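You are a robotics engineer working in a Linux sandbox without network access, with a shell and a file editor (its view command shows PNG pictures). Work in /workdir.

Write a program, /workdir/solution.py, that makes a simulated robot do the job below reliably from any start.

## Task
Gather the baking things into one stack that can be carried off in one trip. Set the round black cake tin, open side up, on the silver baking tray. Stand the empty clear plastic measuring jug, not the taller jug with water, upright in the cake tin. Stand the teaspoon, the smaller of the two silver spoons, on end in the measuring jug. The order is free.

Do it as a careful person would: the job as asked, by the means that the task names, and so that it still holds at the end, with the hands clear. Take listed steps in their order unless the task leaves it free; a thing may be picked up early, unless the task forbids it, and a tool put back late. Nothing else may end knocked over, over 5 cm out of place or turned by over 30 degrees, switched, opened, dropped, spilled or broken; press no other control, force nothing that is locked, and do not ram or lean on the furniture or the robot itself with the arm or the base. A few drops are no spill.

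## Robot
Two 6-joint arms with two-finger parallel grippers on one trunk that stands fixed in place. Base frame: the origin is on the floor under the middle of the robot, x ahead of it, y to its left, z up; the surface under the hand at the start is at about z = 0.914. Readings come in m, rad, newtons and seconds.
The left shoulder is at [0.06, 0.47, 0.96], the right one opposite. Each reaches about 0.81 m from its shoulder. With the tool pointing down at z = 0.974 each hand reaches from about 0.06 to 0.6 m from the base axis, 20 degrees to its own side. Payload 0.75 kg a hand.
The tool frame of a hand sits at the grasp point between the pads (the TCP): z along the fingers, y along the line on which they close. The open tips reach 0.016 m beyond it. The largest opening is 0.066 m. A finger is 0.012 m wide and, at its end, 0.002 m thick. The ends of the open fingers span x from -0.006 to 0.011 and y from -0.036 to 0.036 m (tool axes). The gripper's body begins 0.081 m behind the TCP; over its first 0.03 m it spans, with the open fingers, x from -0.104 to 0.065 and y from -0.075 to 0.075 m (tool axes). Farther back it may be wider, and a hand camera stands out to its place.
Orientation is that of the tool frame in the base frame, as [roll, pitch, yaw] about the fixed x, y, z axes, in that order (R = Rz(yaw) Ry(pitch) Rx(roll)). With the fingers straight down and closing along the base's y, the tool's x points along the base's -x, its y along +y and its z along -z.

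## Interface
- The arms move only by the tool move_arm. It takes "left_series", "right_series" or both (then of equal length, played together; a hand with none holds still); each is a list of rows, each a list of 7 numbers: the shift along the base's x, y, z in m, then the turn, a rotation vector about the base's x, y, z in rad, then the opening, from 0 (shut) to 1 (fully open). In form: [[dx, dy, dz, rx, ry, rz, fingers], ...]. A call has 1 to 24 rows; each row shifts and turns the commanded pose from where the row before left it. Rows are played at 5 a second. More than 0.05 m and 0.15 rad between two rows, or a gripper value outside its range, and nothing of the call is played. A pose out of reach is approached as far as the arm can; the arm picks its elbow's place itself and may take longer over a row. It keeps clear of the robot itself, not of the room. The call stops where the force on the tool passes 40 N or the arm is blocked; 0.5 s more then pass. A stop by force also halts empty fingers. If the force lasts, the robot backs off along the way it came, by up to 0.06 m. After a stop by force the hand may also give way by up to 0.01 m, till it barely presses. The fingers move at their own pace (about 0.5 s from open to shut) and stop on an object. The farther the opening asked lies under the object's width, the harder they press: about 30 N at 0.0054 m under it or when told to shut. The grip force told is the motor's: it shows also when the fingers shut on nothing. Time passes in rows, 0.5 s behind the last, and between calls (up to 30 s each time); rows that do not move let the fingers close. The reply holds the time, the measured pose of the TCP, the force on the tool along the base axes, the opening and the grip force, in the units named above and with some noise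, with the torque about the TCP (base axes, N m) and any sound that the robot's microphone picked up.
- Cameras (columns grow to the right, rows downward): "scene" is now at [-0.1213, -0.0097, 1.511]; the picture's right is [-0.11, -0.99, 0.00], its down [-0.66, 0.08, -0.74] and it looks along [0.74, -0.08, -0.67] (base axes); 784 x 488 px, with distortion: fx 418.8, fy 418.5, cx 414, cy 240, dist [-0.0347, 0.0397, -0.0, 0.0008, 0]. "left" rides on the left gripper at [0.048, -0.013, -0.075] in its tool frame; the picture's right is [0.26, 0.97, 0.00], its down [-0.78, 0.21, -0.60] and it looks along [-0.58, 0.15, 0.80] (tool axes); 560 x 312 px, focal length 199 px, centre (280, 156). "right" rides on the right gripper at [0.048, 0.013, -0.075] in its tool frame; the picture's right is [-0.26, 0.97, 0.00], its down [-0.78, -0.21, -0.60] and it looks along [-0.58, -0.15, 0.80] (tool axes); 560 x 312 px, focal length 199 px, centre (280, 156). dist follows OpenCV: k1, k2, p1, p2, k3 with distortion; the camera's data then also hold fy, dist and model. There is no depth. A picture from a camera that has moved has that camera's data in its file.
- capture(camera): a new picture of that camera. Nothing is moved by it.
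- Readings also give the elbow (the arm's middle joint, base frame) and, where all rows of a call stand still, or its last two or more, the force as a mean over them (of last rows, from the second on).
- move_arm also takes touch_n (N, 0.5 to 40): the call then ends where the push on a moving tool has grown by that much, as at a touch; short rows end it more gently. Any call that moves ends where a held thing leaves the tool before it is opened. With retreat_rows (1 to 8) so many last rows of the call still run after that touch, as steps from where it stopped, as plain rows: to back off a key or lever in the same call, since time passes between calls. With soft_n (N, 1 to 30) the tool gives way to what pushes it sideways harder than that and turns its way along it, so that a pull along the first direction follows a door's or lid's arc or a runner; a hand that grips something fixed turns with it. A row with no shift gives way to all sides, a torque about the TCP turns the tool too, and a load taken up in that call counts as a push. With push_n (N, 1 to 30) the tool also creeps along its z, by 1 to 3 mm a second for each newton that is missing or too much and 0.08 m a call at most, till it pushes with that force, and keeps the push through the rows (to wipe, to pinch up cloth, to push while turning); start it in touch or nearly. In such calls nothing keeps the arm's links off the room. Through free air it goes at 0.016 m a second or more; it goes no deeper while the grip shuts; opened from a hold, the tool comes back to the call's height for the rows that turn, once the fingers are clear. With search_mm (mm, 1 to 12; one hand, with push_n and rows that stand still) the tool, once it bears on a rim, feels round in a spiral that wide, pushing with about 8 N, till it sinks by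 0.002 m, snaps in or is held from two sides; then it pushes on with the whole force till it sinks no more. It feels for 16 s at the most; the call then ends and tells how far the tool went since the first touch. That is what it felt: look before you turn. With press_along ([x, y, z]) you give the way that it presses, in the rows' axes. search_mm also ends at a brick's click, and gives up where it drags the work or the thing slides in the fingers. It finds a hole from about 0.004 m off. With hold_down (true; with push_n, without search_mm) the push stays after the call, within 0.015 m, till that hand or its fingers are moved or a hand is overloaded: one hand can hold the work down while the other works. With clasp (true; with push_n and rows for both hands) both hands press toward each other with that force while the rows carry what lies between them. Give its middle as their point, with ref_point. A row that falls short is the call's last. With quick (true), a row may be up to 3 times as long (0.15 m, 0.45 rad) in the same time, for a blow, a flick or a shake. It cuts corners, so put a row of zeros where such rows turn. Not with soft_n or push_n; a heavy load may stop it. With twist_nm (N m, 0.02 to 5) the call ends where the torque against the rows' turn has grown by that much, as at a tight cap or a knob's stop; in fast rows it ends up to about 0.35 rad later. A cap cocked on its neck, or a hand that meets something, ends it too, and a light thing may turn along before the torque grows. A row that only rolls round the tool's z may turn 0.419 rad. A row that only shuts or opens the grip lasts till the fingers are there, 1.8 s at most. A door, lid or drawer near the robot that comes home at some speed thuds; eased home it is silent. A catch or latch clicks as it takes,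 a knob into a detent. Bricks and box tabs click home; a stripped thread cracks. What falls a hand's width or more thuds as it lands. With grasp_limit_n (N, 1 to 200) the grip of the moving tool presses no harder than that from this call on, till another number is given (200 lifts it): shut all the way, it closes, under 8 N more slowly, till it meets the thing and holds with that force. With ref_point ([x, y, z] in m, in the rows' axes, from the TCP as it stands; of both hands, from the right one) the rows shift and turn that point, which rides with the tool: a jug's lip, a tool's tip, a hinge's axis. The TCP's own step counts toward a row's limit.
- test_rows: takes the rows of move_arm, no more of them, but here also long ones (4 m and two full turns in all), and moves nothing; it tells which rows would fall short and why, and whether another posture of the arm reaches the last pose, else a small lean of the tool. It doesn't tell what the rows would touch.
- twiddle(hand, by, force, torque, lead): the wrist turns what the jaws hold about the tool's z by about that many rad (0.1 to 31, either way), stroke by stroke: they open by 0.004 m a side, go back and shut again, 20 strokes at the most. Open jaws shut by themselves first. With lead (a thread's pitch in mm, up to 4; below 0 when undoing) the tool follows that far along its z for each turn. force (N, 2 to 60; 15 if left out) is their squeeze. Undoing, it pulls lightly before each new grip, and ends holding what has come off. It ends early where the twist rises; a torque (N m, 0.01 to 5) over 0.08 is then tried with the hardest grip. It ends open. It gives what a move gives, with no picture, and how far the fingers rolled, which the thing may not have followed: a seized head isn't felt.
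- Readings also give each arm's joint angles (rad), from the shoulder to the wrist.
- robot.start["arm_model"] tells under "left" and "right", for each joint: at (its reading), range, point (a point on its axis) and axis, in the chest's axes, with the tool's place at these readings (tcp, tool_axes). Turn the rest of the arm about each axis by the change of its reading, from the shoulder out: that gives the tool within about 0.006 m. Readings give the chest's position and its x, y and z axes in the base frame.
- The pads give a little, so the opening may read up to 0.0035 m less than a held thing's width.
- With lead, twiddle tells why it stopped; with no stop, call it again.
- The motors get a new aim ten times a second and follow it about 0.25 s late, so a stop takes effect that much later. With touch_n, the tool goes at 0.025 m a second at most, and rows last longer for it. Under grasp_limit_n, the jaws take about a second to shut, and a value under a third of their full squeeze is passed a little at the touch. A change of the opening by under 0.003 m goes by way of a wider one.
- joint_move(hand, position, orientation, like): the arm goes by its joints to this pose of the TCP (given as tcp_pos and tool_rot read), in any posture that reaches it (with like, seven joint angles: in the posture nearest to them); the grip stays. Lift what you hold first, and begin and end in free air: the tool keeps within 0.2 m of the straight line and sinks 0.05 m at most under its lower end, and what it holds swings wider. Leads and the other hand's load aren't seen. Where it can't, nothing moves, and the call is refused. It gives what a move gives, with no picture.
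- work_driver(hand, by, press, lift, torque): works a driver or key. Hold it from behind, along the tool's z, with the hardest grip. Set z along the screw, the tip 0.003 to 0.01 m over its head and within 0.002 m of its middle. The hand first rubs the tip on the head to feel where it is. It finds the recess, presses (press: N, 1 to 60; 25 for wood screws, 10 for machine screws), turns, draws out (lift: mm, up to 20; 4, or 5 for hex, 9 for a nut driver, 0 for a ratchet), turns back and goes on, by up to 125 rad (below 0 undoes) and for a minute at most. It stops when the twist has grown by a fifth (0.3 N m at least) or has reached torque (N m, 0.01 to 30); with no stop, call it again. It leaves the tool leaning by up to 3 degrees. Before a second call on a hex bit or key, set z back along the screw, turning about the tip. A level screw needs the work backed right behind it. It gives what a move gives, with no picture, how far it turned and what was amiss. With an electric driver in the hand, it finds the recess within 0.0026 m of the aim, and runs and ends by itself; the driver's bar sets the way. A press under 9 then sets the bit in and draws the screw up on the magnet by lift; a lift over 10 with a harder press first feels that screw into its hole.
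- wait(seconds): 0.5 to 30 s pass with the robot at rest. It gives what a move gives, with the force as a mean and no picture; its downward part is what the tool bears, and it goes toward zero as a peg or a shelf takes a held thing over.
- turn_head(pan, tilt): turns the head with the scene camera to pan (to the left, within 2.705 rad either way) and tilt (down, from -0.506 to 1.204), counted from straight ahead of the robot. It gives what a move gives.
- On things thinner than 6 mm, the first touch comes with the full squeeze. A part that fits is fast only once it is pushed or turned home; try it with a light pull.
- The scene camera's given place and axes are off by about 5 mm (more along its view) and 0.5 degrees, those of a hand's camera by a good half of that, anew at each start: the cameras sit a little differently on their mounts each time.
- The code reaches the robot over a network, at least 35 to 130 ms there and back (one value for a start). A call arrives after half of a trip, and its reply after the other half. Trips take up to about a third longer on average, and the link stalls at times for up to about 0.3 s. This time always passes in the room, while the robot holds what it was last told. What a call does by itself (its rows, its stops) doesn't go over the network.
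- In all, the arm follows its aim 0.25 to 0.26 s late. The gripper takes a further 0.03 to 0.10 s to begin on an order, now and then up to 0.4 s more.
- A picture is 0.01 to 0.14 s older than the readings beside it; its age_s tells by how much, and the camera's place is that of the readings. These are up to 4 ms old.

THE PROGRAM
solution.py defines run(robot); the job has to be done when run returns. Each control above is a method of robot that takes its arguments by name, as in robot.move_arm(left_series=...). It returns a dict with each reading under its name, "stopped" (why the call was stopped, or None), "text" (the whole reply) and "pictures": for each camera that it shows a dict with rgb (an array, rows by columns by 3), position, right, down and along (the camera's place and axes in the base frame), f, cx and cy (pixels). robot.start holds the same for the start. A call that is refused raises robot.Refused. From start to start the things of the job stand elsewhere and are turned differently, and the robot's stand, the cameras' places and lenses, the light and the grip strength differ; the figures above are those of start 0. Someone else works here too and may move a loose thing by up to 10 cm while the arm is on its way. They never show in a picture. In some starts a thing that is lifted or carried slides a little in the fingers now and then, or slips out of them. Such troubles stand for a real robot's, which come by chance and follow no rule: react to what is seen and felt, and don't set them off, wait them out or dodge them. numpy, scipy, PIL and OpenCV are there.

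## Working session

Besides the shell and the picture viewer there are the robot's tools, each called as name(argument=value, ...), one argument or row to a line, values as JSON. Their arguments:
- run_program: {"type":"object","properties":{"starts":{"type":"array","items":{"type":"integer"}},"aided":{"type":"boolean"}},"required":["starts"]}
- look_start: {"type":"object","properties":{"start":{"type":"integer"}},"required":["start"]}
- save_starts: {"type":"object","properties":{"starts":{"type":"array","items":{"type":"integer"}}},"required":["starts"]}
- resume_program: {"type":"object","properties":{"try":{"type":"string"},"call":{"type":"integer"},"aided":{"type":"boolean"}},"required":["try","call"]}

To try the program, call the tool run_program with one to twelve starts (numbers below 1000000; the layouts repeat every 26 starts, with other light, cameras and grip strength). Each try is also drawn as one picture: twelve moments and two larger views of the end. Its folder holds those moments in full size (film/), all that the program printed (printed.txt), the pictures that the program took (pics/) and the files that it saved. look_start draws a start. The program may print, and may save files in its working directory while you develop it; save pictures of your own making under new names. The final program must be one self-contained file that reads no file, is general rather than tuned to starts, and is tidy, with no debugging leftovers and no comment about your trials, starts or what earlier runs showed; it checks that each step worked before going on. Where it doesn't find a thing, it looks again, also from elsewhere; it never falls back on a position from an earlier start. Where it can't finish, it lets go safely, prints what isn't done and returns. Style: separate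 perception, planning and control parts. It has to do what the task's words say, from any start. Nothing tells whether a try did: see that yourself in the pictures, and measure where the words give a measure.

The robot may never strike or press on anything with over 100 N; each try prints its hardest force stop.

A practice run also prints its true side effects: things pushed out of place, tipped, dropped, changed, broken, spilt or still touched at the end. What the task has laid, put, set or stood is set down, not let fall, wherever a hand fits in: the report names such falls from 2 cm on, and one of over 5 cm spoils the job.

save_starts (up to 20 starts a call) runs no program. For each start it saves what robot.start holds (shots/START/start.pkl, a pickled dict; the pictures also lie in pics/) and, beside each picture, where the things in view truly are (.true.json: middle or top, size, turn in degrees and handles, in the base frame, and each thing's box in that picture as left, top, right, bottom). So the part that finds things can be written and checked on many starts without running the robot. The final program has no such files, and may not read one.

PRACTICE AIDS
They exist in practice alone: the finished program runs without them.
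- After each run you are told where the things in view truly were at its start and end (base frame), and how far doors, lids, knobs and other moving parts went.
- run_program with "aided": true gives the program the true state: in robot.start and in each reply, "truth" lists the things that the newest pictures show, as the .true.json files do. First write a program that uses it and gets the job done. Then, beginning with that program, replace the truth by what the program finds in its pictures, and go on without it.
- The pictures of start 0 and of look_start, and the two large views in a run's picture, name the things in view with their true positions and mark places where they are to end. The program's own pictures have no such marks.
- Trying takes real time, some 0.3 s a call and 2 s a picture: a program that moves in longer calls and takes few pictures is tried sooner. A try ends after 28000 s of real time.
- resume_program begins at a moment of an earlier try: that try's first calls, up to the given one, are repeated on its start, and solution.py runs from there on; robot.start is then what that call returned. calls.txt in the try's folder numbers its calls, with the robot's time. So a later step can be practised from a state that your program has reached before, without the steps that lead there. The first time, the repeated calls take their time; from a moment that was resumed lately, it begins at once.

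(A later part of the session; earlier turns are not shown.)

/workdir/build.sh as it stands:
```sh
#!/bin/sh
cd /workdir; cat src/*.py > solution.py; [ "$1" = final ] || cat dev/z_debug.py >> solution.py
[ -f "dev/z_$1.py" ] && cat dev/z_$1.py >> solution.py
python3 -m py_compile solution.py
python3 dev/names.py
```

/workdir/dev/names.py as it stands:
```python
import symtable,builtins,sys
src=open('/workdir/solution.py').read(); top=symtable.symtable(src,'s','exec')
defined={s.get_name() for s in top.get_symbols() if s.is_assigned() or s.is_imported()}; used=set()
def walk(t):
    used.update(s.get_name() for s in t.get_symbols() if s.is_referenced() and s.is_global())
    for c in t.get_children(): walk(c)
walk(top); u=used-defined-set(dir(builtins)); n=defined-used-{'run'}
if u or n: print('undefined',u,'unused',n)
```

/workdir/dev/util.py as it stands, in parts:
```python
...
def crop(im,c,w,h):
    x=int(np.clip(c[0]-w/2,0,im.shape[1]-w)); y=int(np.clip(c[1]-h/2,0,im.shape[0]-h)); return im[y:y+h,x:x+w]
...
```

```bash
cd /workdir && cat src/c_percep.py
```

```text
# ============================== perception ==============================

SURE_MATCH = 0.8
FAIR_MATCH = 0.6


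class View:
    """A picture with its camera model and a mask of the pixels that nothing is known to hide."""

    def __init__(self, picture):
        self.rgb = np.ascontiguousarray(picture["rgb"], np.uint8)
        self.log = np.log(self.rgb.astype(np.float32) + 10)
        self.known_slopes = {}
        self.position = np.array(picture["position"], float)
        u, _, vt = np.linalg.svd(np.stack([picture["right"], picture["down"], picture["along"]], 1))
        self.axes = u @ vt
        self.focal = np.array([picture["f"], picture.get("fy", picture["f"])], float)
        self.centre = np.array([picture["cx"], picture["cy"]], float) - 0.5
        self.dist = np.array(picture.get("dist", np.zeros(5)), float)
        self.usable = np.zeros(self.rgb.shape[:2], np.uint8)
        self.usable[5:-5, 5:-5] = 1
        self.least_share = 0.6  # an outline of which less is usable matches less well
        self.tint = None  # replaces a thing's own tint where it is not seen against the counter

    def distort(self, xy):
        k1, k2, p1, p2, k3 = self.dist
        x, y = xy[..., 0], xy[..., 1]
        r2 = np.minimum(x * x + y * y, 3.0)
        radial = 1 + r2 * (k1 + r2 * (k2 + r2 * k3))
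        return np.stack([x * radial + 2 * p1 * x * y + p2 * (r2 + 2 * x * x),
                         y * radial + 2 * p2 * x * y + p1 * (r2 + 2 * y * y)], -1)

    def project(self, points):
        local = (np.asarray(points) - self.position) @ self.axes
        xy = np.clip(local[..., :2] / np.maximum(local[..., 2:], 1e-3), -20, 20)
        return self.distort(xy) * self.focal + self.centre

    def scale(self, point):
        """Pixels per metre at a point."""
        return self.focal[0] / max((point - self.position) @ self.axes[:, 2], 0.03)

    def slopes(self, tint, blur):
        """The tinted picture's slopes to the right and downward."""
        tint = self.tint or tint
        if (tint, blur) not in self.known_slopes:
            image = self.log @ np.array(tint, np.float32)
            self.known_slopes[tint, blur] = [blur * ndimage.gaussian_filter(image, blur, order=order)
                                             for order in ((0, 1), (1, 0))]
        return self.known_slopes[tint, blur]

    def without(self, solids, margin):
        """A copy in which the given convex solids, grown by margin pixels, are masked out."""
        hidden = np.zeros_like(self.usable)
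        for corners in solids:
            ahead = corners[(corners - self.position) @ self.axes[:, 2] > 0.005]
            if len(ahead) > 2:
                cv2.fillConvexPoly(hidden, cv2.convexHull(np.round(self.project(ahead)).astype(np.int32)), 1)
        view = copy.copy(self)
        view.usable = self.usable * (cv2.dilate(hidden, np.ones((2 * margin + 1,) * 2, np.uint8)) == 0)
        return view


def sample(image, pixels, order=1):
    return ndimage.map_coordinates(image, [pixels[..., 1], pixels[..., 0]], order=order, mode="nearest")


def peaks(positions, scores, apart, count):
    """Indices of the best scores that lie some way apart."""
    chosen = []
    for i in np.argsort(-scores)[:3000]:
        if all(length(positions[i] - positions[j]) > apart for j in chosen):
            chosen.append(i)
            if len(chosen) == count:
                break
    return chosen


def area_points(spacing, z, around=None, radius=0.0):
    """A level grid over the work area, or over a disc around a point."""
    if around is None:
        return grid(np.arange(*WORK_AREA[0], spacing), np.arange(*WORK_AREA[1], spacing), [z])
    steps = np.arange(-int(radius / spacing), int(radius / spacing) + 1) * spacing
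    offsets = grid(steps, steps, [0.0])
    return flat(around) + z * UP + offsets[length(offsets) <= radius]


def best_of(places):
    return max(places, key=lambda place: place.match)


def outline_samples(view, shape, positions, axes, n):
    """For each position: outline points, their pixels, inward picture normals, visibility and usability."""
    points, tangents, inward, seen = shape.outline((view.position - positions) @ axes, n)
    points = positions[:, None] + points @ axes.T
    pixels = view.project(points)
    along = view.project(points + 1e-3 * tangents @ axes.T) - pixels
    normals = unit(np.stack([-along[..., 1], along[..., 0]], -1) + 1e-9)
    normals *= np.sign(np.sum(normals * (view.project(points + 1e-3 * inward @ axes.T) - pixels), -1, keepdims=True))
    return points, pixels, normals, seen, seen & (sample(view.usable, pixels, 0) > 0)


def edge_agreement(slope_images, pixels, normals):
    """1 where the picture rises clearly along the normal, 0 where it is flat or rises another way."""
    slope = np.stack([sample(image, pixels) for image in slope_images], -1)
    return (np.sum(slope * normals, -1) / np.hypot(length(slope), 0.012)) ** 3


def outline_match(view, shape, positions, axes, blur, n=40):
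    """How well the picture's edges follow the outline at each of the positions, from -1 to 1."""
    scores = []
    for i in range(0, len(positions), 2000):
        _, pixels, normals, seen, usable = outline_samples(view, shape, positions[i:i + 2000], axes, n)
        agreement = edge_agreement(view.slopes(shape.tint, blur), pixels, normals)
        scores.append(np.sum(agreement * usable, 1) / np.maximum(usable.sum(1), view.least_share * seen.sum(1)))
    return np.concatenate(scores)


def nearest_edges(view, shape, place, reach):
    """Outline points, how fast each crosses its edge as it moves, that edge's distance in pixels and its strength."""
    points, pixels, normals, _, usable = outline_samples(view, shape, place.position[None], place.axes, 100)
    points, pixels, normals = points[usable], pixels[usable], normals[usable]
    steps = np.arange(-reach, reach + 0.01, 0.2)
    probes = pixels[:, None] + steps[:, None] * normals[:, None]
    rise = sum(sample(image, probes) * normals[:, k, None] for k, image in enumerate(view.slopes(shape.tint, 0.8)))
    rise = ndimage.gaussian_filter1d(rise, 2.5, axis=1)
    best = np.argmax(rise * np.exp(-0.5 * (steps / reach) ** 2), 1)
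    strength = np.clip(rise[np.arange(len(best)), best] / 0.03, 0, 1) * (best > 0) * (best < len(steps) - 1)
    rates = np.stack([np.sum((view.project(points + 1e-4 * e) - pixels) * normals, -1) / 1e-4 for e in np.eye(3)], 1)
    return points, rates, steps[best], strength


def fit_outline(views, shape, guess, spread, prior=None, pivot=None, reaches=(6, 4, 3, 2, 2)):
    """Moves guess onto the pictures' edges. Spread tells how far it may shift, and turn about pivot, from prior."""
    prior = prior or guess
    pivot = prior.position if pivot is None else pivot
    stiffness = np.asarray(spread, float) ** -2

    def placed(x):
        swing = turn(x[3:])
        return Place(pivot + swing @ (prior.position - pivot) + x[:3], swing @ prior.axes)

    x = np.concatenate([np.zeros(3), rotvec_of(guess.axes @ prior.axes.T)])
    x[:3] = guess.position - placed(x).position
    for reach in reaches:
        edges = [nearest_edges(view, shape, placed(x), reach) for view in views]
        points, rates, distance, strength = map(np.concatenate, zip(*edges))
        jacobian = np.hstack([rates, np.cross(points - pivot - x[:3], rates)])
        change = np.zeros(6)
        for tolerance in np.array([1.0, 0.6, 0.35, 0.3]) * reach:
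            weight = 0.45 * strength / (1 + ((distance - jacobian @ change) / tolerance) ** 2) ** 2
            change = np.linalg.solve(jacobian.T @ (weight[:, None] * jacobian) + np.diag(stiffness),
                                     jacobian.T @ (weight * distance) - stiffness * x)
        x = x + change
    place = placed(x)
    place.match = np.mean([outline_match(view, shape, place.position[None], place.axes, 1.0, 100) for view in views])
    return place


STANDING = (0.05, 0.05, 0.0005, 0.002, 0.002, 0.3)


def find_vessel(view, vessel, z=COUNTER_Z, around=None, radius=0.0):
    """The best match for a vessel that stands upright at height z."""
    positions = area_points(0.01 if around is None else 0.006, z, around, radius)
    scores = outline_match(view, vessel, positions, np.eye(3), 1.8)
    fit = best_of(fit_outline([view], vessel, Place(positions[i]), STANDING) for i in peaks(positions, scores, 0.02, 5))
    return Place(fit.position, match=fit.match)


def find_tray(view, around=None, radius=0.0):
    positions = area_points(0.016, COUNTER_Z, around, radius)
    yaws = np.radians(np.arange(-90, 90, 6))
    scores = np.array([outline_match(view, TRAY, positions, about(2, yaw), 3.0, 24) for yaw in yaws])
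    guesses = [Place(positions[i], about(2, yaws[np.argmax(scores[:, i])]))
               for i in peaks(positions, scores.max(0), 0.02, 10)]
    spread = (0.05, 0.05, 0.006, 0.002, 0.002, 0.3)
    rough = best_of(fit_outline([view], TRAY, guess, spread, reaches=(10, 7, 5, 3, 2, 2)) for guess in guesses)
    positions = area_points(0.003, COUNTER_Z, rough.position, 0.04)  # a stronger edge nearby may have drawn it off
    scores = outline_match(view, TRAY, positions, rough.axes, 1.2)
    fit = best_of([rough] + [fit_outline([view], TRAY, Place(positions[i], rough.axes), spread, reaches=(3, 2, 2))
                             for i in peaks(positions, scores, 0.008, 4)])
    return Place(fit.position, about(2, fit.yaw), fit.match)


def find_again(view, shape, known):
    """Where a standing thing is now: its known place, unless another one nearby matches clearly better."""
    view = copy.copy(view)
    view.least_share = 0.3
    foot = known.position
    near = find_tray(view, foot, 0.12) if shape is TRAY else find_vessel(view, shape, foot[2], foot, 0.12)
    same = outline_match(view, shape, area_points(0.0015, foot[2], foot, 0.005), known.axes, 1.0, 100).max()
    if near.match < max(same + 0.1, 0.5) or length(flat(near.position - foot)) < 0.007:
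        return known
    return near.shifted((foot - near.position) * UP)


def past(view, shape, place):
    """The view without what a thing covers."""
    return view.without([place.to_base(shape.hull())], 3)


def into_tin(view, tin):
    """The view for a thing that stands in the tin."""
    view = view.without(tin.to_base(TIN.near_wall(tin.to_own(view.position))), 2)
    view.tint = BRIGHT
    return view


def find_jug(view, tin, left_in_tin=None):
    """The measuring jug with the way its handle points, whether it stands on the counter or in the tin."""
    outside, inside = past(view, TIN, tin), into_tin(view, tin)
    on_counter = find_vessel(outside, JUG)
    in_tin = find_vessel(inside, JUG, tin.position[2] + TIN.floor, tin.position, 0.05)
    if on_counter.match > in_tin.match + (0.35 if left_in_tin else 0.2):  # less of the jug shows in the tin
        return with_handle([outside], on_counter, np.inf)
    if left_in_tin:
        return with_handle([inside], Place(in_tin.position, left_in_tin.axes, in_tin.match), 0.7)
    return with_handle([inside], in_tin, np.inf)


def find_from_hand(view, shape, expected, tcp):
    """Finds a thing in a hand camera's view, which may be off by a shift and by a turn about the TCP."""
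    across = np.linalg.svd((expected.position + UP * shape.height / 2 - view.position)[None])[2][1:]
    steps = np.linspace(-0.045, 0.045, 19)
    positions = expected.position + grid(steps, steps) @ across
    scores = outline_match(view, shape, positions, expected.axes, 2.5)
    guesses = [Place(positions[i], expected.axes) for i in peaks(positions, scores, 0.009, 8)]
    spread, reaches = (0.012, 0.012, 0.008, 0.03, 0.03, 0.03), (12, 9, 6, 4, 3, 2, 2)
    return best_of(fit_outline([view], shape, guess, spread, expected, tcp, reaches) for guess in guesses)


def find_pinched(view, vessel, stood, tcp):
    """Finds a standing vessel that closing fingers at the TCP have drawn a little from where it stood."""
    spread = (0.006, 0.006, 0.001, 0.03, 0.03, 0.12)
    return fit_outline([view], vessel, stood, spread, pivot=tcp, reaches=(10, 8, 6, 4, 3, 2, 2))


def find_held(views, vessel, expected, tcp, play):
    """Finds a vessel that hangs from the TCP, up to about play metres sideways from where it is expected.
    It may have slid down, and then swung on its rim."""
    steps = np.linspace(-2.5, 2.5, 11) * play
    hinge = np.cross(UP, unit(flat(expected.position - tcp)))

    def swung(angle):
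        swing = turn(angle * hinge)
        prior = Place(tcp + swing @ (expected.position - tcp), swing @ expected.axes)
        positions = prior.position + grid(steps, steps, np.arange(-0.06, 0.02, 0.006)) @ swing.T
        scores = sum(outline_match(view, vessel, positions, prior.axes, 2.0) for view in views)
        guesses = [Place(positions[i], prior.axes) for i in peaks(positions, scores, 0.011, 8)]
        spread, reaches = (play, play, 0.012, 0.07, 0.07, 0.05), (8, 6, 4, 3, 2, 2)
        return best_of(fit_outline(views, vessel, guess, spread, prior, tcp, reaches) for guess in guesses)

    held = swung(0.0)
    if held.match > SURE_MATCH or vessel.clear:
        return held
    return best_of([held] + [swung(angle) for angle in np.arange(0.15, 0.8, 0.15)])


HANDLE_YAWS = np.radians(np.arange(-180, 180, 2.0))


def handle_evidence(view, jug):
    """For each of HANDLE_YAWS, how clearly the view shows both edges of the jug's handle there."""
    axes = jug.axes @ about(2, HANDLE_YAWS - jug.yaw)
    tangent = unit(np.gradient(JUG_HANDLE, axis=0))
    centre = jug.position + np.einsum("mij,nj->mni", axes, JUG_HANDLE)
    thin = np.einsum("mij,nj->mni", axes, np.cross(tangent, [0, 1, 0]))
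    across = unit(np.cross(np.einsum("mij,nj->mni", axes, tangent), centre - view.position))
    half = np.hypot(JUG_HANDLE_SECTION[0] * np.sum(across * thin, -1),
                    JUG_HANDLE_SECTION[1] * np.sum(across * axes[:, None, :, 1], -1))
    slope_images, sides = view.slopes(PALE, 1.0), []
    for side in (-1, 1):
        pixels = view.project(centre + side * half[..., None] * across)
        agreement = edge_agreement(slope_images, pixels, unit(view.project(centre) - pixels + 1e-9))
        sides.append(np.mean(agreement * sample(view.usable, pixels, 0), 1))
    return np.minimum(*sides)


def with_handle(views, jug, doubt):
    """The jug turned about its axis to where its handle shows, within about doubt radians."""
    evidence = sum(handle_evidence(view, jug) for view in views) - (wrap(HANDLE_YAWS - jug.yaw) / doubt) ** 2
    return Place(jug.position, jug.axes @ about(2, HANDLE_YAWS[np.argmax(evidence)] - jug.yaw), jug.match)


def propped(positions, axes, things):
    """Positions and axes of level teaspoons, tipped up on their bowls by the walls that their handles cross."""
    pivot, reach = np.array([0.058, 0.0, 0.0]), np.linspace(0.02, 0.128, 28)
    feet = positions + axes @ pivot
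    under = feet[:, None] - reach[:, None] * axes[:, None, :, 0]
    walls = np.max([(shape.wall_distance(place.to_own(under)) < 0.0025) * shape.height
                    for shape, place in things.items()], 0)
    lift = np.maximum(walls - np.interp(reach, [0.036, 0.04, 0.11], [TRAY.height, 0.008, 0.0]), 0)
    axes = axes @ about(1, np.minimum(np.arctan2(lift, reach), np.arccos(reach / reach[-1])).max(1))
    return feet - axes @ pivot, axes


class Silhouettes:
    """An image, from 0 to 1, of where a view shows small things that lie around a point or rest on the props."""

    def __init__(self, view, point, image, usable, least_share=0.8, props=None):
        self.view, self.scale, self.image, self.usable = view, view.scale(point), image, usable
        self.least_share, self.props = least_share, props

    def matcher(self, spoon, blur):
        """A function that correlates the silhouettes with a spoon lying at each of some positions and axes."""
        points, wanted, weights = spoon.pattern(1.5 * blur, blur)
        image = ndimage.gaussian_filter(self.image, blur * self.scale)

        def match(positions, axes):
            if self.props:
                positions, axes = propped(positions, axes, self.props)
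            pixels = self.view.project(riding(positions, axes, points))
            weight = (sample(self.usable, pixels, 0) + 1e-6) * weights
            share = weight.sum(1) / weights.sum()
            weight /= weight.sum(1, keepdims=True)
            seen = sample(image, pixels)
            seen = seen - np.sum(weight * seen, 1, keepdims=True)
            model = wanted - np.sum(weight * wanted, 1, keepdims=True)
            spread = np.sqrt((np.sum(weight * seen ** 2, 1) + 0.08 ** 2) * np.sum(weight * model ** 2, 1))
            return np.sum(weight * seen * model, 1) / spread * np.minimum(1, share / self.least_share)

        return match


def grey_silhouettes(view, point, radius, least_share=0.8):
    """Narrow things that are greyer than the counter's wood, without shadows or the soft glare in a near view."""
    scale, log = view.scale(point), np.log(ndimage.gaussian_filter(view.rgb.astype(np.float32), (0.5, 0.5, 0)) + 3)
    grey = log @ np.array([-1.5, 1.0, 0.5], np.float32)
    smooth, wide, long = cv2.medianBlur(grey, 5), int(0.05 * scale) + 1, int(0.11 * scale)
    ground = ndimage.grey_opening(smooth, (wide, wide))
    pixels = view.project(area_points(radius / 30, COUNTER_Z, point, radius))
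    wood = np.percentile(np.append(sample(ground, pixels)[sample(view.usable, pixels, 0) > 0], 0), 20)
    usable = view.usable * (ground < wood + 0.3)
    for end in np.round(long * level(np.radians(np.arange(0, 180, 5)))[:, :2]).astype(int):
        line = cv2.line(np.zeros((2 * long + 1,) * 2, np.uint8), (long - end).tolist(), (long + end).tolist(), 1)
        ground = np.maximum(ground, cv2.dilate(cv2.erode(smooth, line, borderValue=-9), line[::-1, ::-1]))
    image = np.clip((np.abs(grey - ground - 0.02) - 0.04) / 0.14, 0, 1)
    if scale > 1200:
        sharp = np.clip(ndimage.gaussian_gradient_magnitude(view.log.mean(-1), 0.8) / 0.025 - 1, 0, 1)
        disc = cv2.getStructuringElement(cv2.MORPH_ELLIPSE, (int(0.015 * scale) | 1,) * 2)
        image = np.minimum(image, cv2.morphologyEx(sharp * usable, cv2.MORPH_CLOSE, disc))
    return Silhouettes(view, point, image, usable, least_share)


ANY_TINT = np.vstack([np.eye(3), -np.eye(3)])


def change(before, after, tints, play=1):
    """How far each pixel of a log picture, in any of the tints, lies above those within play pixels in another."""
    old, new = (ndimage.gaussian_filter((log - np.median(log, (0, 1))) @ np.transpose(tints), (0.6, 0.6, 0))
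                for log in (before, after))
    return np.max(new - ndimage.maximum_filter(old, (2 * play + 1, 2 * play + 1, 1)), -1)


def new_silhouettes(before, after, point, props, shift):
    """Small things that have come into a view since an earlier one and are brighter or of another hue, unlike shadows.
    What was there before may have moved by shift."""
    tints = [(0.3, 0.3, 0.3), (-1.5, 0.3, 1.3), (1.5, -0.2, -1.1)]
    play = int(np.clip(shift * after.scale(point) + 1.5, 2, 8))
    surroundings = np.log(cv2.medianBlur(after.rgb, 31) + 10.0)
    rise = np.minimum(change(before.log, after.log, tints, play), 2 * change(surroundings, after.log, tints) - 0.03)
    image = ndimage.grey_closing(np.clip(rise / 0.1 - 0.3, 0, 1), (4, 4))
    return Silhouettes(after, point, image, after.usable, props=props)


def climb(score, steps, rounds):
    """Pattern search from zero for the parameters that score best; score rates rows of parameters."""
    moves = grid(*[[0.0, -s, s] if s else [0.0] for s in steps])
    x, value = np.zeros(len(steps)), 0.0
    for _ in range(6 * rounds):
        values = score(x + moves)
        best = np.argmax(values)
        x, value = x + moves[best], values[best]
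        if best == 0:
            moves, rounds = moves / 2, rounds - 1
            if not rounds:
                break
    return x, value


def slid(spoon, x):
    """Positions and axes of a lying spoon after rows of shifts along and across it and turns."""
    return spoon.position + x[:, :2] @ spoon.axes.T[:2], about(2, x[:, 2]) @ spoon.axes


def fit_spoon(silhouettes, spoon, guess, trials=np.zeros((1, 3)), doubt=np.inf):
    """Slides and turns a lying spoon onto the picture, from the best of some trial moves on.
    Doubt is the shift along the spoon that would cost the whole match."""
    coarse, fine = (silhouettes.matcher(spoon, blur) for blur in (0.003, max(0.8 / silhouettes.scale, 0.001)))

    def score(match, x):
        return match(*slid(guess, x)) - (x[:, 0] / doubt) ** 2

    first = trials[np.argmax(score(coarse, trials))]
    x, value = climb(lambda x: score(fine, first + x), (0.004, 0.002, 0.04), 3)
    (position,), (axes,) = slid(guess, (first + x)[None])
    return Place(position, axes, value)


CUTLERY_RANGE = 1.0  # from farther away, kinds of cutlery look more and more alike


def best_teaspoon(silhouettes, sites, rivals=(), doubted=()):
    """The best match for a teaspoon that lies with its bowl near one of the sites, leaving out those that
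    rival cutlery explains better. A match counts for less at the doubted positions."""
    view, ring = silhouettes.view, level(np.arange(12) * np.pi / 6)
    inner, outer = (sample(silhouettes.image * silhouettes.usable, view.project(sites[:, None] + radius * ring)).mean(1)
                    for radius in (0.008, 0.03))
    match = silhouettes.matcher(TEASPOON, 0.003)
    axes = about(2, np.radians(np.arange(0, 360, 4)))
    guesses = []
    for site in sites[peaks(sites, inner - outer, 0.005, 150)]:
        scores = match(site - axes @ SPOON_BOWL, axes)
        best = np.argmax(scores)
        guesses.append(Place(site - axes[best] @ SPOON_BOWL, axes[best], scores[best]))
    found, shifts = [], grid(np.arange(-0.024, 0.01, 0.006), [0], [0])
    for i in peaks(np.array([g.position for g in guesses]), np.array([g.match for g in guesses]), 0.015, 6):
        fit = fit_spoon(silhouettes, TEASPOON, guesses[i])
        unrivalled = all(fit_spoon(silhouettes, rival, fit, shifts).match < fit.match for rival in rivals)
        remoteness = max(length(fit.position - view.position) / CUTLERY_RANGE, 1)
        found.append(Place(fit.position, fit.axes, unrivalled * fit.match / remoteness))
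    return max(found, key=lambda fit: fit.match - 0.1 * sum(length(flat(fit.position - p)) < 0.03 for p in doubted))


def find_teaspoon(view, around, radius, rivals, doubted=()):
    """The teaspoon on the bare counter."""
    sites = area_points(0.006, COUNTER_Z + SPOON_BOWL[2], around, radius)
    silhouettes = grey_silhouettes(view, sites.mean(0), radius + 0.04 if radius else 0.3)
    return best_teaspoon(silhouettes, sites, rivals, doubted)


def find_fallen_teaspoon(before, stood, after, things, around, radius, doubted):
    """The teaspoon where it did not lie before, maybe on or against the things; stood tells where they were then."""
    shift = max(length(things[s].to_base(s.hull()) - stood[s].to_base(s.hull())).max() for s in (TRAY, TIN))
    sites = area_points(0.006, COUNTER_Z + 0.01, around, radius)
    spoon = best_teaspoon(new_silhouettes(before, after, around, things, shift), sites, doubted=doubted)
    (position,), (axes,) = propped(spoon.position[None], spoon.axes[None], things)
    return Place(position, axes, spoon.match)


def find_teaspoon_handle(view, expected):
    """The teaspoon in a close view, placed by its handle: the camera's error of aim tells least at the fingers."""
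    trials = grid(np.linspace(-0.03, 0.03, 21), np.linspace(-0.021, 0.021, 15), [-0.08, 0, 0.08])
    return fit_spoon(grey_silhouettes(view, expected.position, 0.06, 0.35), TEASPOON_HANDLE, expected, trials, 0.065)


def find_hanging_teaspoon(before, after, expected, pivot):
    """The teaspoon in the fingers, where it may have swung about the pivot, a point in its own axes."""
    image = np.clip(change(before.log, after.log, ANY_TINT) / 0.12 - 0.3, 0, 1)
    match = Silhouettes(after, expected.position, image, after.usable, 0.3).matcher(TEASPOON, 0.0025)
    across = np.linalg.svd((expected.position - after.position)[None])[2][1:]
    x = grid(*[np.linspace(-0.021, 0.021, 19)] * 2, np.arange(0, 0.7, 0.06))
    axes = expected.axes @ about(1, x[:, 2])
    positions = expected.to_base(pivot) - axes @ pivot
    scores = match(positions + x[:, :2] @ across, axes) - (length(x[:, :2]) / 0.07) ** 2
    best = np.argmax(scores)
    return Place(positions[best], axes[best], scores[best])


def bareness(view, points):
    """For each set of points on the counter, the share at which the view shows nothing but smooth wood."""
    colour = ndimage.gaussian_filter(view.log @ PALE, 1.0)
    edges = ndimage.gaussian_gradient_magnitude(view.log.mean(-1), 1.0)
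    pixels = view.project(points)
    seen = sample(colour, pixels)
    bare = (np.abs(seen - np.median(seen)) < 0.2) & (sample(ndimage.maximum_filter(edges, 5), pixels) < 0.03)
    return np.mean(bare | (sample(view.usable, pixels, 0) == 0), -1)


def spoon_evidence(before, after, jug):
    """The largest share of a line from the jug's floor to its wall along which two views from one place differ."""
    changed = ndimage.maximum_filter(change(before.log, after.log, ANY_TINT) > 0.06, 3)
    steps = np.linspace(-0.04, 0.04, 9)
    x, y, heading, slant = grid(steps, steps, np.radians(np.arange(0, 360, 15)), np.arange(0.1, 0.9, 0.07)).T
    feet = np.stack([x, y, np.full_like(x, JUG.floor)], -1)
    along = np.sin(slant)[:, None] * level(heading) + np.outer(np.cos(slant), UP)
    lines = feet[:, None] + np.linspace(0, 2 * TEASPOON.half_length, 40)[:, None] * along[:, None]
    lines = lines[np.abs(length(flat(lines[:, -1])) - JUG.top + 0.008) < 0.01]
    return sample(changed.astype(np.uint8), after.project(jug.to_base(lines)), 0).mean(1).max()
```

```bash
cd /workdir && ./build.sh final && wc -l solution.py && grep -n -i 'truth\|pickle\|open(\|debug\|start [0-9]\|trial\|earlier' solution.py; tail -5 solution.py; cp solution.py old/solution_final_a.py
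```

```text
1707 solution.py
595:    """Small things that have come into a view since an earlier one and are brighter or of another hue, unlike shadows.
625:def fit_spoon(silhouettes, spoon, guess, trials=np.zeros((1, 3)), doubt=np.inf):
626:    """Slides and turns a lying spoon onto the picture, from the best of some trial moves on.
633:    first = trials[np.argmax(score(coarse, trials))]
682:    trials = grid(np.linspace(-0.03, 0.03, 21), np.linspace(-0.021, 0.021, 15), [-0.08, 0, 0.08])
683:    return fit_spoon(grey_silhouettes(view, expected.position, 0.06, 0.35), TEASPOON_HANDLE, expected, trials, 0.065)
        print(f"Not done: {', '.join(STEPS[self.steps_done:])}.")


def run(robot):
    Job(robot).work()
```

```bash
cd /workdir && sed -i 's/trials/offsets/g; s/from the best of some trial moves on/from the best of some offsets on/' src/c_percep.py && ./build.sh final && grep -n 'offsets' src/c_percep.py; awk 'length>120' solution.py; cp solution.py old/solution_final_a.py
```

```text
85:    offsets = grid(steps, steps, [0.0])
86:    return flat(around) + z * UP + offsets[length(offsets) <= radius]
388:def fit_spoon(silhouettes, spoon, guess, offsets=np.zeros((1, 3)), doubt=np.inf):
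389:    """Slides and turns a lying spoon onto the picture, from the best of some offsets on.
396:    first = offsets[np.argmax(score(coarse, offsets))]
445:    offsets = grid(np.linspace(-0.03, 0.03, 21), np.linspace(-0.021, 0.021, 15), [-0.08, 0, 0.08])
446:    return fit_spoon(grey_silhouettes(view, expected.position, 0.06, 0.35), TEASPOON_HANDLE, expected, offsets, 0.065)
```

run_program(
  starts=[1001,1002,1003,1004,1005,1006,1007,1008,1009,1010,1011,1012],
  aided=false,
)

```text
start 1001: the program ran to its end; ended at 158 s after 86 calls; force stops 0; side effects: none; picture: runs/034_start1001/film.png
truly, at the start (base frame, m): cake tin middle [0.51, -0.339, 0.951], turned 115.0 degrees; baking tray middle [0.488, -0.008, 0.923], turned -167.0 degrees; measuring jug middle [0.58, 0.318, 0.986], turned 104.0 degrees; teaspoon middle [0.353, 0.252, 0.921], turned -149.0 degrees; measuring jug top [0.583, 0.304, 0.918], turned 104.0 degrees
truly, at the end (base frame, m): cake tin middle [0.431, -0.019, 0.955], turned 106.0 degrees; baking tray middle [0.488, -0.008, 0.923], turned -167.0 degrees; measuring jug middle [0.421, -0.016, 0.994], turned 35.0 degrees; teaspoon middle [0.42, -0.041, 0.988], turned 129.0 degrees; measuring jug top [0.409, -0.025, 0.926], turned 35.0 degrees; dinner plate middle [0.43, 0.645, 0.933], turned -73.0 degrees; dinner plate middle [0.43, 0.645, 0.926], turned -90.0 degrees
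The stack is complete.

start 1002: the program ran to its end; ended at 156 s after 85 calls; force stops 0; side effects: none; picture: runs/034_start1002/film.png
truly, at the start (base frame, m): cake tin middle [0.453, -0.311, 0.951], turned 36.0 degrees; baking tray middle [0.462, 0.03, 0.923], turned -9.0 degrees; measuring jug middle [0.676, 0.347, 0.986], turned 124.0 degrees; teaspoon middle [0.393, 0.343, 0.921], turned 22.0 degrees; measuring jug top [0.684, 0.335, 0.918], turned 124.0 degrees
truly, at the end (base frame, m): cake tin middle [0.446, 0.035, 0.955], turned 24.0 degrees; baking tray middle [0.462, 0.03, 0.923], turned -9.0 degrees; measuring jug middle [0.437, 0.036, 0.994], turned 82.0 degrees; teaspoon middle [0.448, 0.0, 0.99], turned 120.0 degrees; dinner plate middle [0.48, 0.695, 0.933], turned -73.0 degrees; dinner plate middle [0.48, 0.695, 0.926], turned -90.0 degrees
The stack is complete.

start 1003: the program ran to its end; ended at 163 s after 87 calls; force stops 0; side effects: none; picture: runs/034_start1003/film.png
truly, at the start (base frame, m): cake tin middle [0.437, -0.297, 0.951], turned 98.0 degrees; baking tray middle [0.427, 0.006, 0.923], turned -178.0 degrees; measuring jug middle [0.639, 0.305, 0.986], turned -164.0 degrees; teaspoon middle [0.333, 0.329, 0.921], turned 30.0 degrees; measuring jug top [0.653, 0.309, 0.918], turned -164.0 degrees
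truly, at the end (base frame, m): cake tin middle [0.424, 0.008, 0.955], turned 88.0 degrees; baking tray middle [0.427, 0.006, 0.923], turned -178.0 degrees; measuring jug middle [0.435, 0.008, 0.994], turned -151.0 degrees; teaspoon middle [0.465, -0.006, 0.992], turned 142.0 degrees; dinner plate middle [0.48, 0.645, 0.933], turned -73.0 degrees; dinner plate middle [0.48, 0.645, 0.926], turned -90.0 degrees
Looking again: the measuring jug has been moved.
The stack is complete.

start 1004: the program ran to its end; ended at 162 s after 87 calls; force stops 0; side effects: none; picture: runs/034_start1004/film.png
truly, at the start (base frame, m): cake tin middle [0.435, -0.271, 0.951], turned 48.0 degrees; baking tray middle [0.5, 0.05, 0.923], turned 0.0 degrees; measuring jug middle [0.525, 0.382, 0.986], turned -106.0 degrees; teaspoon middle [0.331, 0.327, 0.921], turned -58.0 degrees; measuring jug top [0.529, 0.396, 0.918], turned -106.0 degrees
truly, at the end (base frame, m): cake tin middle [0.45, 0.051, 0.955], turned 38.0 degrees; baking tray middle [0.5, 0.05, 0.923], turned 0.0 degrees; measuring jug middle [0.453, 0.058, 0.994], turned -105.0 degrees; teaspoon middle [0.468, 0.058, 0.987], turned 132.0 degrees; measuring jug top [0.457, 0.072, 0.926], turned -105.0 degrees; dinner plate middle [0.48, 0.695, 0.933], turned -73.0 degrees; dinner plate middle [0.48, 0.695, 0.926], turned -90.0 degrees
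Looking again: the cake tin has been moved.
The stack is complete.

start 1005: the program ran to its end; ended at 626 s after 319 calls; force stops 0; side effects: measuring jug tipped; measuring jug was dropped, not set down; picture: runs/034_start1005/film.png
truly, at the start (base frame, m): cake tin middle [0.443, -0.305, 0.951], turned 104.0 degrees; baking tray middle [0.5, 0.05, 0.923], turned 0.0 degrees; measuring jug middle [0.601, 0.385, 0.986], turned 34.0 degrees; teaspoon middle [0.358, 0.302, 0.921], turned 128.0 degrees; measuring jug top [0.589, 0.377, 0.918], turned 34.0 degrees
truly, at the end (base frame, m): cake tin middle [0.464, 0.052, 0.955], turned 94.0 degrees; baking tray middle [0.5, 0.05, 0.923], turned 0.0 degrees; measuring jug middle [0.483, 0.066, 0.981], turned 21.0 degrees; teaspoon middle [0.427, 0.08, 1.02], turned 132.0 degrees; dinner plate middle [0.48, 0.695, 0.933], turned -73.0 degrees; dinner plate middle [0.48, 0.695, 0.926], turned -90.0 degrees
Looking again: the measuring jug is not in the fingers.
Looking again: the measuring jug could not be found.
Looking again: the measuring jug could not be found.
Looking again: the measuring jug could not be found.
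Looking again: the measuring jug could not be found.
Looking again: the measuring jug could not be found.
Looking again: the measuring jug could not be found.
Looking again: the measuring jug could not be found.
Looking again: the measuring jug could not be found.
Looking again: the measuring jug could not be found.
Looking again: the measuring jug could not be found.
Looking again: the measuring jug could not be found.
Looking again: the measuring jug could not be found.
Looking again: the measuring jug could not be found.
Not done: the teaspoon in the measuring jug.

start 1006: the program ran to its end; ended at 151 s after 79 calls; force stops 0; side effects: none; picture: runs/034_start1006/film.png
truly, at the start (base frame, m): cake tin middle [0.542, -0.323, 0.951], turned 105.0 degrees; baking tray middle [0.45, 0.0, 0.923], turned 0.0 degrees; measuring jug middle [0.53, 0.316, 0.986], turned 55.0 degrees; teaspoon middle [0.312, 0.207, 0.921], turned -43.0 degrees; measuring jug top [0.522, 0.304, 0.918], turned 55.0 degrees
truly, at the end (base frame, m): cake tin middle [0.432, 0.001, 0.955], turned 94.0 degrees; baking tray middle [0.45, 0.0, 0.923], turned 0.0 degrees; measuring jug middle [0.427, -0.002, 0.994], turned 8.0 degrees; teaspoon middle [0.422, -0.024, 0.989], turned 124.0 degrees; dinner plate middle [0.43, 0.645, 0.933], turned -73.0 degrees; dinner plate middle [0.43, 0.645, 0.926], turned -90.0 degrees
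The stack is complete.

start 1007: the program ran to its end; ended at 149 s after 80 calls; force stops 0; side effects: none; picture: runs/034_start1007/film.png
truly, at the start (base frame, m): cake tin middle [0.563, -0.308, 0.951], turned 130.0 degrees; baking tray middle [0.5, 0.05, 0.923], turned 0.0 degrees; measuring jug middle [0.529, 0.289, 0.986], turned 180.0 degrees; teaspoon middle [0.316, 0.36, 0.921], turned 79.0 degrees; measuring jug top [0.544, 0.289, 0.918], turned 180.0 degrees
truly, at the end (base frame, m): cake tin middle [0.464, 0.052, 0.955], turned 129.0 degrees; baking tray middle [0.5, 0.05, 0.923], turned 0.0 degrees; measuring jug middle [0.475, 0.057, 0.994], turned -159.0 degrees; teaspoon middle [0.511, 0.058, 0.989], turned 142.0 degrees; measuring jug top [0.489, 0.062, 0.926], turned -159.0 degrees; dinner plate middle [0.48, 0.695, 0.933], turned -73.0 degrees; dinner plate middle [0.48, 0.695, 0.926], turned -90.0 degrees
The stack is complete.

start 1008: the program ran to its end; ended at 193 s after 106 calls; force stops 0; side effects: none; picture: runs/034_start1008/film.png
truly, at the start (base frame, m): cake tin middle [0.457, -0.341, 0.951], turned 64.0 degrees; baking tray middle [0.449, -0.025, 0.923], turned -173.0 degrees; measuring jug middle [0.617, 0.261, 0.986], turned 130.0 degrees; teaspoon middle [0.341, 0.321, 0.921], turned -4.0 degrees; measuring jug top [0.626, 0.25, 0.918], turned 130.0 degrees
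truly, at the end (base frame, m): cake tin middle [0.411, -0.028, 0.955], turned 54.0 degrees; baking tray middle [0.449, -0.025, 0.923], turned -173.0 degrees; measuring jug middle [0.405, -0.035, 0.994], turned 49.0 degrees; teaspoon middle [0.393, -0.042, 0.975], turned -64.0 degrees; measuring jug top [0.396, -0.046, 0.926], turned 49.0 degrees; dinner plate middle [0.43, 0.645, 0.933], turned -73.0 degrees; dinner plate middle [0.43, 0.645, 0.926], turned -90.0 degrees
Looking again: the teaspoon is not in the fingers.
Looking again: the teaspoon is not in the fingers.
The stack is complete.

start 1009: the program ran to its end; ended at 175 s after 89 calls; force stops 0; side effects: none; picture: runs/034_start1009/film.png
truly, at the start (base frame, m): cake tin middle [0.505, -0.39, 0.951], turned 176.0 degrees; baking tray middle [0.5, -0.05, 0.923], turned 0.0 degrees; measuring jug middle [0.644, 0.255, 0.986], turned 167.0 degrees; teaspoon middle [0.436, 0.178, 0.921], turned 49.0 degrees; measuring jug top [0.658, 0.252, 0.918], turned 167.0 degrees
truly, at the end (base frame, m): cake tin middle [0.438, -0.041, 0.955], turned 165.0 degrees; baking tray middle [0.5, -0.05, 0.923], turned 0.0 degrees; measuring jug middle [0.443, -0.04, 0.994], turned -176.0 degrees; teaspoon middle [0.482, -0.042, 0.986], turned -169.0 degrees; measuring jug top [0.458, -0.039, 0.926], turned -176.0 degrees; dinner plate middle [0.48, 0.595, 0.933], turned -73.0 degrees; dinner plate middle [0.48, 0.595, 0.926], turned -90.0 degrees
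Looking again: the cake tin has been moved.
The stack is complete.

start 1010: the program ran to its end; ended at 181 s after 100 calls; force stops 0; side effects: none; picture: runs/034_start1010/film.png
truly, at the start (base frame, m): cake tin middle [0.586, -0.373, 0.951], turned -12.0 degrees; baking tray middle [0.534, -0.072, 0.923], turned 176.0 degrees; measuring jug middle [0.698, 0.314, 0.986], turned -136.0 degrees; teaspoon middle [0.422, 0.361, 0.921], turned -168.0 degrees; measuring jug top [0.709, 0.324, 0.918], turned -136.0 degrees
truly, at the end (base frame, m): cake tin middle [0.471, -0.059, 0.955], turned -6.0 degrees; baking tray middle [0.534, -0.072, 0.923], turned 176.0 degrees; measuring jug middle [0.469, -0.042, 0.994], turned -141.0 degrees; teaspoon middle [0.497, -0.061, 0.993], turned 113.0 degrees; measuring jug top [0.48, -0.032, 0.926], turned -141.0 degrees; dinner plate middle [0.53, 0.645, 0.933], turned -73.0 degrees; dinner plate middle [0.53, 0.645, 0.926], turned -90.0 degrees
Looking again: the cake tin slid in the fingers.
The stack is complete.

start 1011: the program ran to its end; ended at 145 s after 82 calls; force stops 0; side effects: none; picture: runs/034_start1011/film.png
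truly, at the start (base frame, m): cake tin middle [0.412, -0.306, 0.951], turned 154.0 degrees; baking tray middle [0.45, 0.0, 0.923], turned 0.0 degrees; measuring jug middle [0.62, 0.22, 0.986], turned 178.0 degrees; teaspoon middle [0.367, 0.373, 0.921], turned -152.0 degrees; measuring jug top [0.635, 0.22, 0.918], turned 178.0 degrees
truly, at the end (base frame, m): cake tin middle [0.447, 0.003, 0.955], turned 144.0 degrees; baking tray middle [0.45, 0.0, 0.923], turned 0.0 degrees; measuring jug middle [0.457, 0.005, 0.994], turned -172.0 degrees; teaspoon middle [0.487, -0.01, 0.99], turned 136.0 degrees; measuring jug top [0.472, 0.007, 0.926], turned -172.0 degrees; dinner plate middle [0.43, 0.645, 0.933], turned -73.0 degrees; dinner plate middle [0.43, 0.645, 0.926], turned -90.0 degrees
The stack is complete.

start 1012: the program ran to its end; ended at 157 s after 86 calls; force stops 0; side effects: none; picture: runs/034_start1012/film.png
truly, at the start (base frame, m): cake tin middle [0.427, -0.395, 0.951], turned 144.0 degrees; baking tray middle [0.5, -0.05, 0.923], turned 0.0 degrees; measuring jug middle [0.624, 0.283, 0.986], turned 102.0 degrees; teaspoon middle [0.32, 0.3, 0.921], turned 72.0 degrees; measuring jug top [0.627, 0.269, 0.918], turned 102.0 degrees
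truly, at the end (base frame, m): cake tin middle [0.435, -0.042, 0.955], turned 137.0 degrees; baking tray middle [0.5, -0.05, 0.923], turned 0.0 degrees; measuring jug middle [0.425, -0.039, 0.994], turned 33.0 degrees; teaspoon middle [0.429, -0.062, 0.989], turned 144.0 degrees; dinner plate middle [0.48, 0.595, 0.933], turned -73.0 degrees; dinner plate middle [0.48, 0.595, 0.926], turned -90.0 degrees
Looking again: the cake tin has been moved.
The stack is complete.
```

View /workdir/runs/034_start1005/film.png

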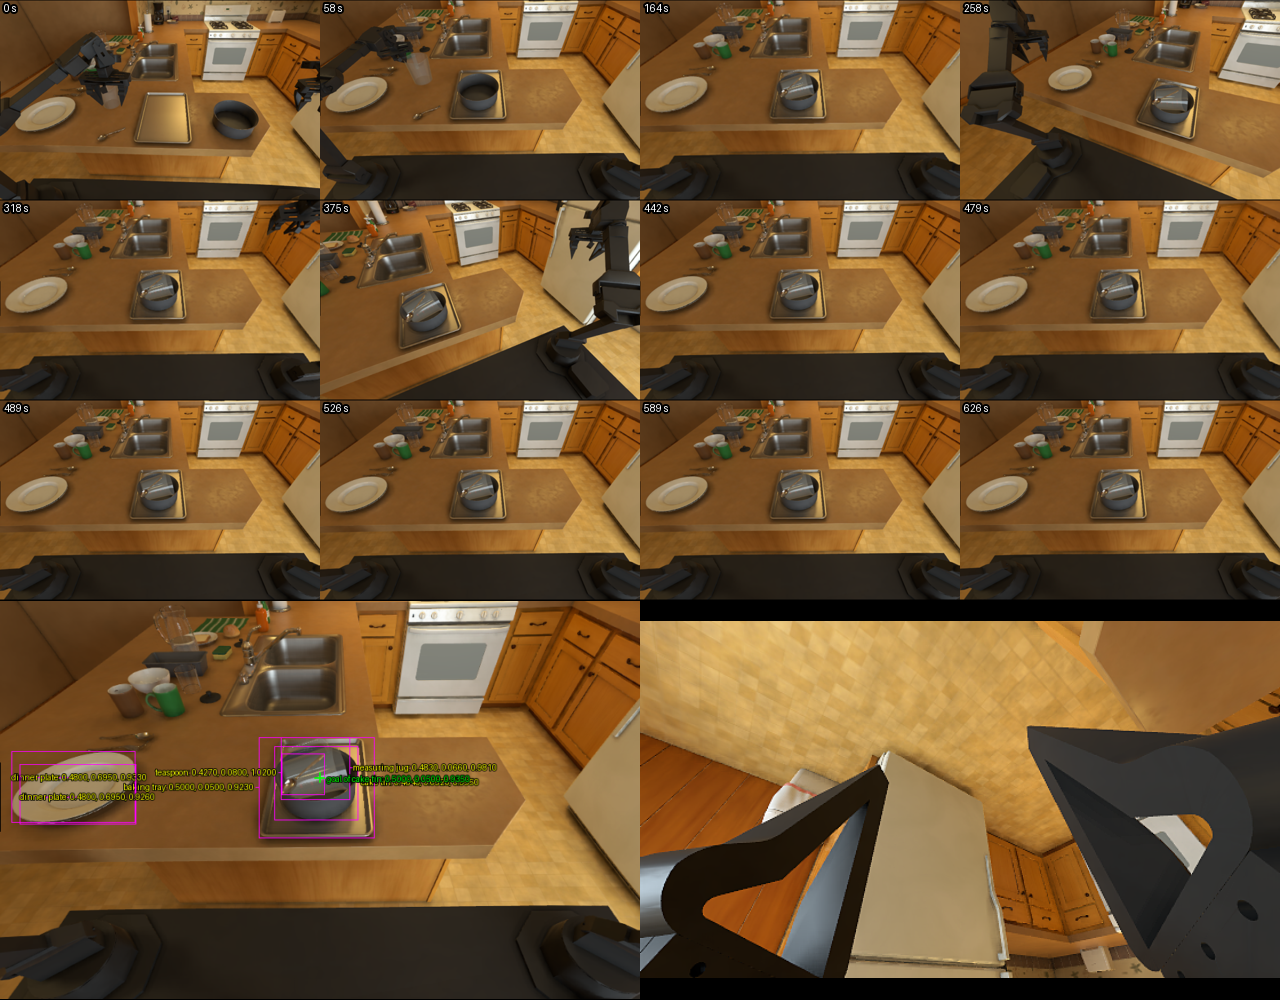

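```bash
cd /workdir && ls runs/034_start1005 runs/034_start1005/pics | head -70; head -60 runs/034_start1005/calls.txt | cut -c1-260
```

```text
runs/034_start1005:
calls.txt
film
film.png
pics
printed.txt
solution.py

runs/034_start1005/pics:
000_left.json
000_left.png
000_right.json
000_right.png
000_scene.json
000_scene.png
005_scene.json
005_scene.png
008_right.json
008_right.png
010_scene.json
010_scene.png
013_scene.json
013_scene.png
016_scene.json
016_scene.png
018_scene.json
018_scene.png
020_scene.json
020_scene.png
022_scene.json
022_scene.png
031_scene.json
031_scene.png
034_left.json
034_left.png
036_scene.json
036_scene.png
039_scene.json
039_scene.png
041_scene.json
041_scene.png
048_scene.json
048_scene.png
050_scene.json
050_scene.png
052_scene.json
052_scene.png
055_left.json
055_left.png
057_left.json
057_left.png
061_left.json
061_left.png
066_left.json
066_left.png
076_scene.json
076_scene.png
077_scene.json
077_scene.png
087_scene.json
087_scene.png
089_scene.json
089_scene.png
091_scene.json
091_scene.png
093_scene.json
093_scene.png
095_left.json
095_left.png
099_left.json
1 2.8 s move_arm
2 4.7 s move_arm
3 5.9 s turn_head
4 6.0 s capture
5 13.6 s move_arm
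6 13.7 s capture
7 15.6 s move_arm
8 15.7 s capture
9 17.9 s move_arm
10 19.1 s move_arm
11 19.2 s capture
12 20.9 s move_arm
13 22.1 s move_arm
14 22.3 s capture
15 24.1 s move_arm
16 24.2 s capture
17 27.2 s move_arm
18 27.3 s capture
19 30.4 s move_arm
20 30.5 s capture
21 32.8 s move_arm
22 34.2 s move_arm
23 35.8 s move_arm
24 37.4 s move_arm
25 39.4 s move_arm
26 43.5 s move_arm
27 43.6 s capture
28 50.8 s move_arm
29 50.9 s capture
30 52.8 s move_arm
31 52.9 s capture
32 55.1 s move_arm
33 56.4 s move_arm
34 56.4 s capture
35 58.1 s move_arm
36 58.2 s capture
37 62.4 s move_arm
38 64.9 s move_arm
39 66.9 s move_arm
40 70.5 s move_arm
41 70.6 s capture
42 75.3 s turn_head
43 75.4 s capture
44 78.3 s turn_head
45 78.4 s capture
46 87.3 s move_arm
47 87.4 s capture
48 90.2 s move_arm
49 90.3 s capture
50 94.8 s move_arm
51 96.0 s move_arm
52 96.1 s capture
53 98.1 s move_arm
54 100.7 s move_arm
55 102.1 s move_arm
56 102.2 s capture
57 105.2 s move_arm
58 106.2 s move_arm
59 107.5 s move_arm
60 109.1 s move_arm
```

```bash
cd /workdir && cat runs/034_start1005/printed.txt | head -3; python3 - <<'E'
from PIL import Image
d='runs/034_start1005/pics/'
ims=[Image.open(d+n+'.png').convert('RGB') for n in ('041_scene','048_scene','076_scene','087_scene')]
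W=Image.new('RGB',(1200,800))
for i,im in enumerate(ims):
    W.paste(im.crop((170,80,500,300)).resize((600,400),Image.LANCZOS),((i%2)*600,(i//2)*400))
W.save('dev/v.png')
E
```

```text
Looking again: the measuring jug is not in the fingers.
Looking again: the measuring jug could not be found.
Looking again: the measuring jug could not be found.
```

View /workdir/dev/v.png

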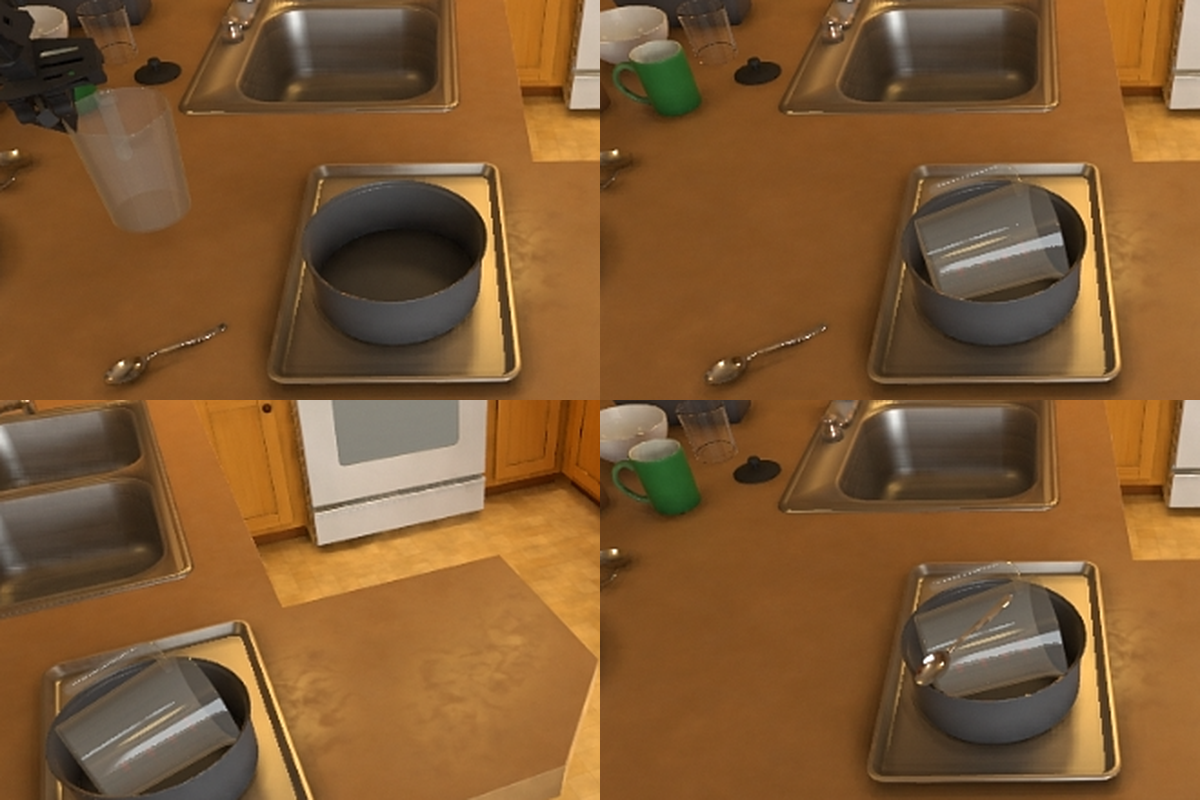

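```bash
cd /workdir && python3 - <<'E'
from PIL import Image
d='runs/034_start1005/pics/'
ims=[Image.open(d+n+'.png').convert('RGB') for n in ('036_scene','039_scene','041_scene')]
W=Image.new('RGB',(1350,480))
for i,im in enumerate(ims):
    W.paste(im.crop((150,80,300,240)).resize((450,480),Image.LANCZOS),(i*450,0))
W.save('dev/v.png')
E
cat > solution.py <<'E'
def run(robot):
    s = robot.start
    print({k: v for k, v in s.items() if k.startswith('left_') or k in ('stopped', 'clock')})
    print(s['text'][:400])
    r = robot.capture(camera='scene')
    print([t for t in r['truth'] if 'jug' in t['name'] or 'tin' in t['name']])
E
```

```text
(no output)
```

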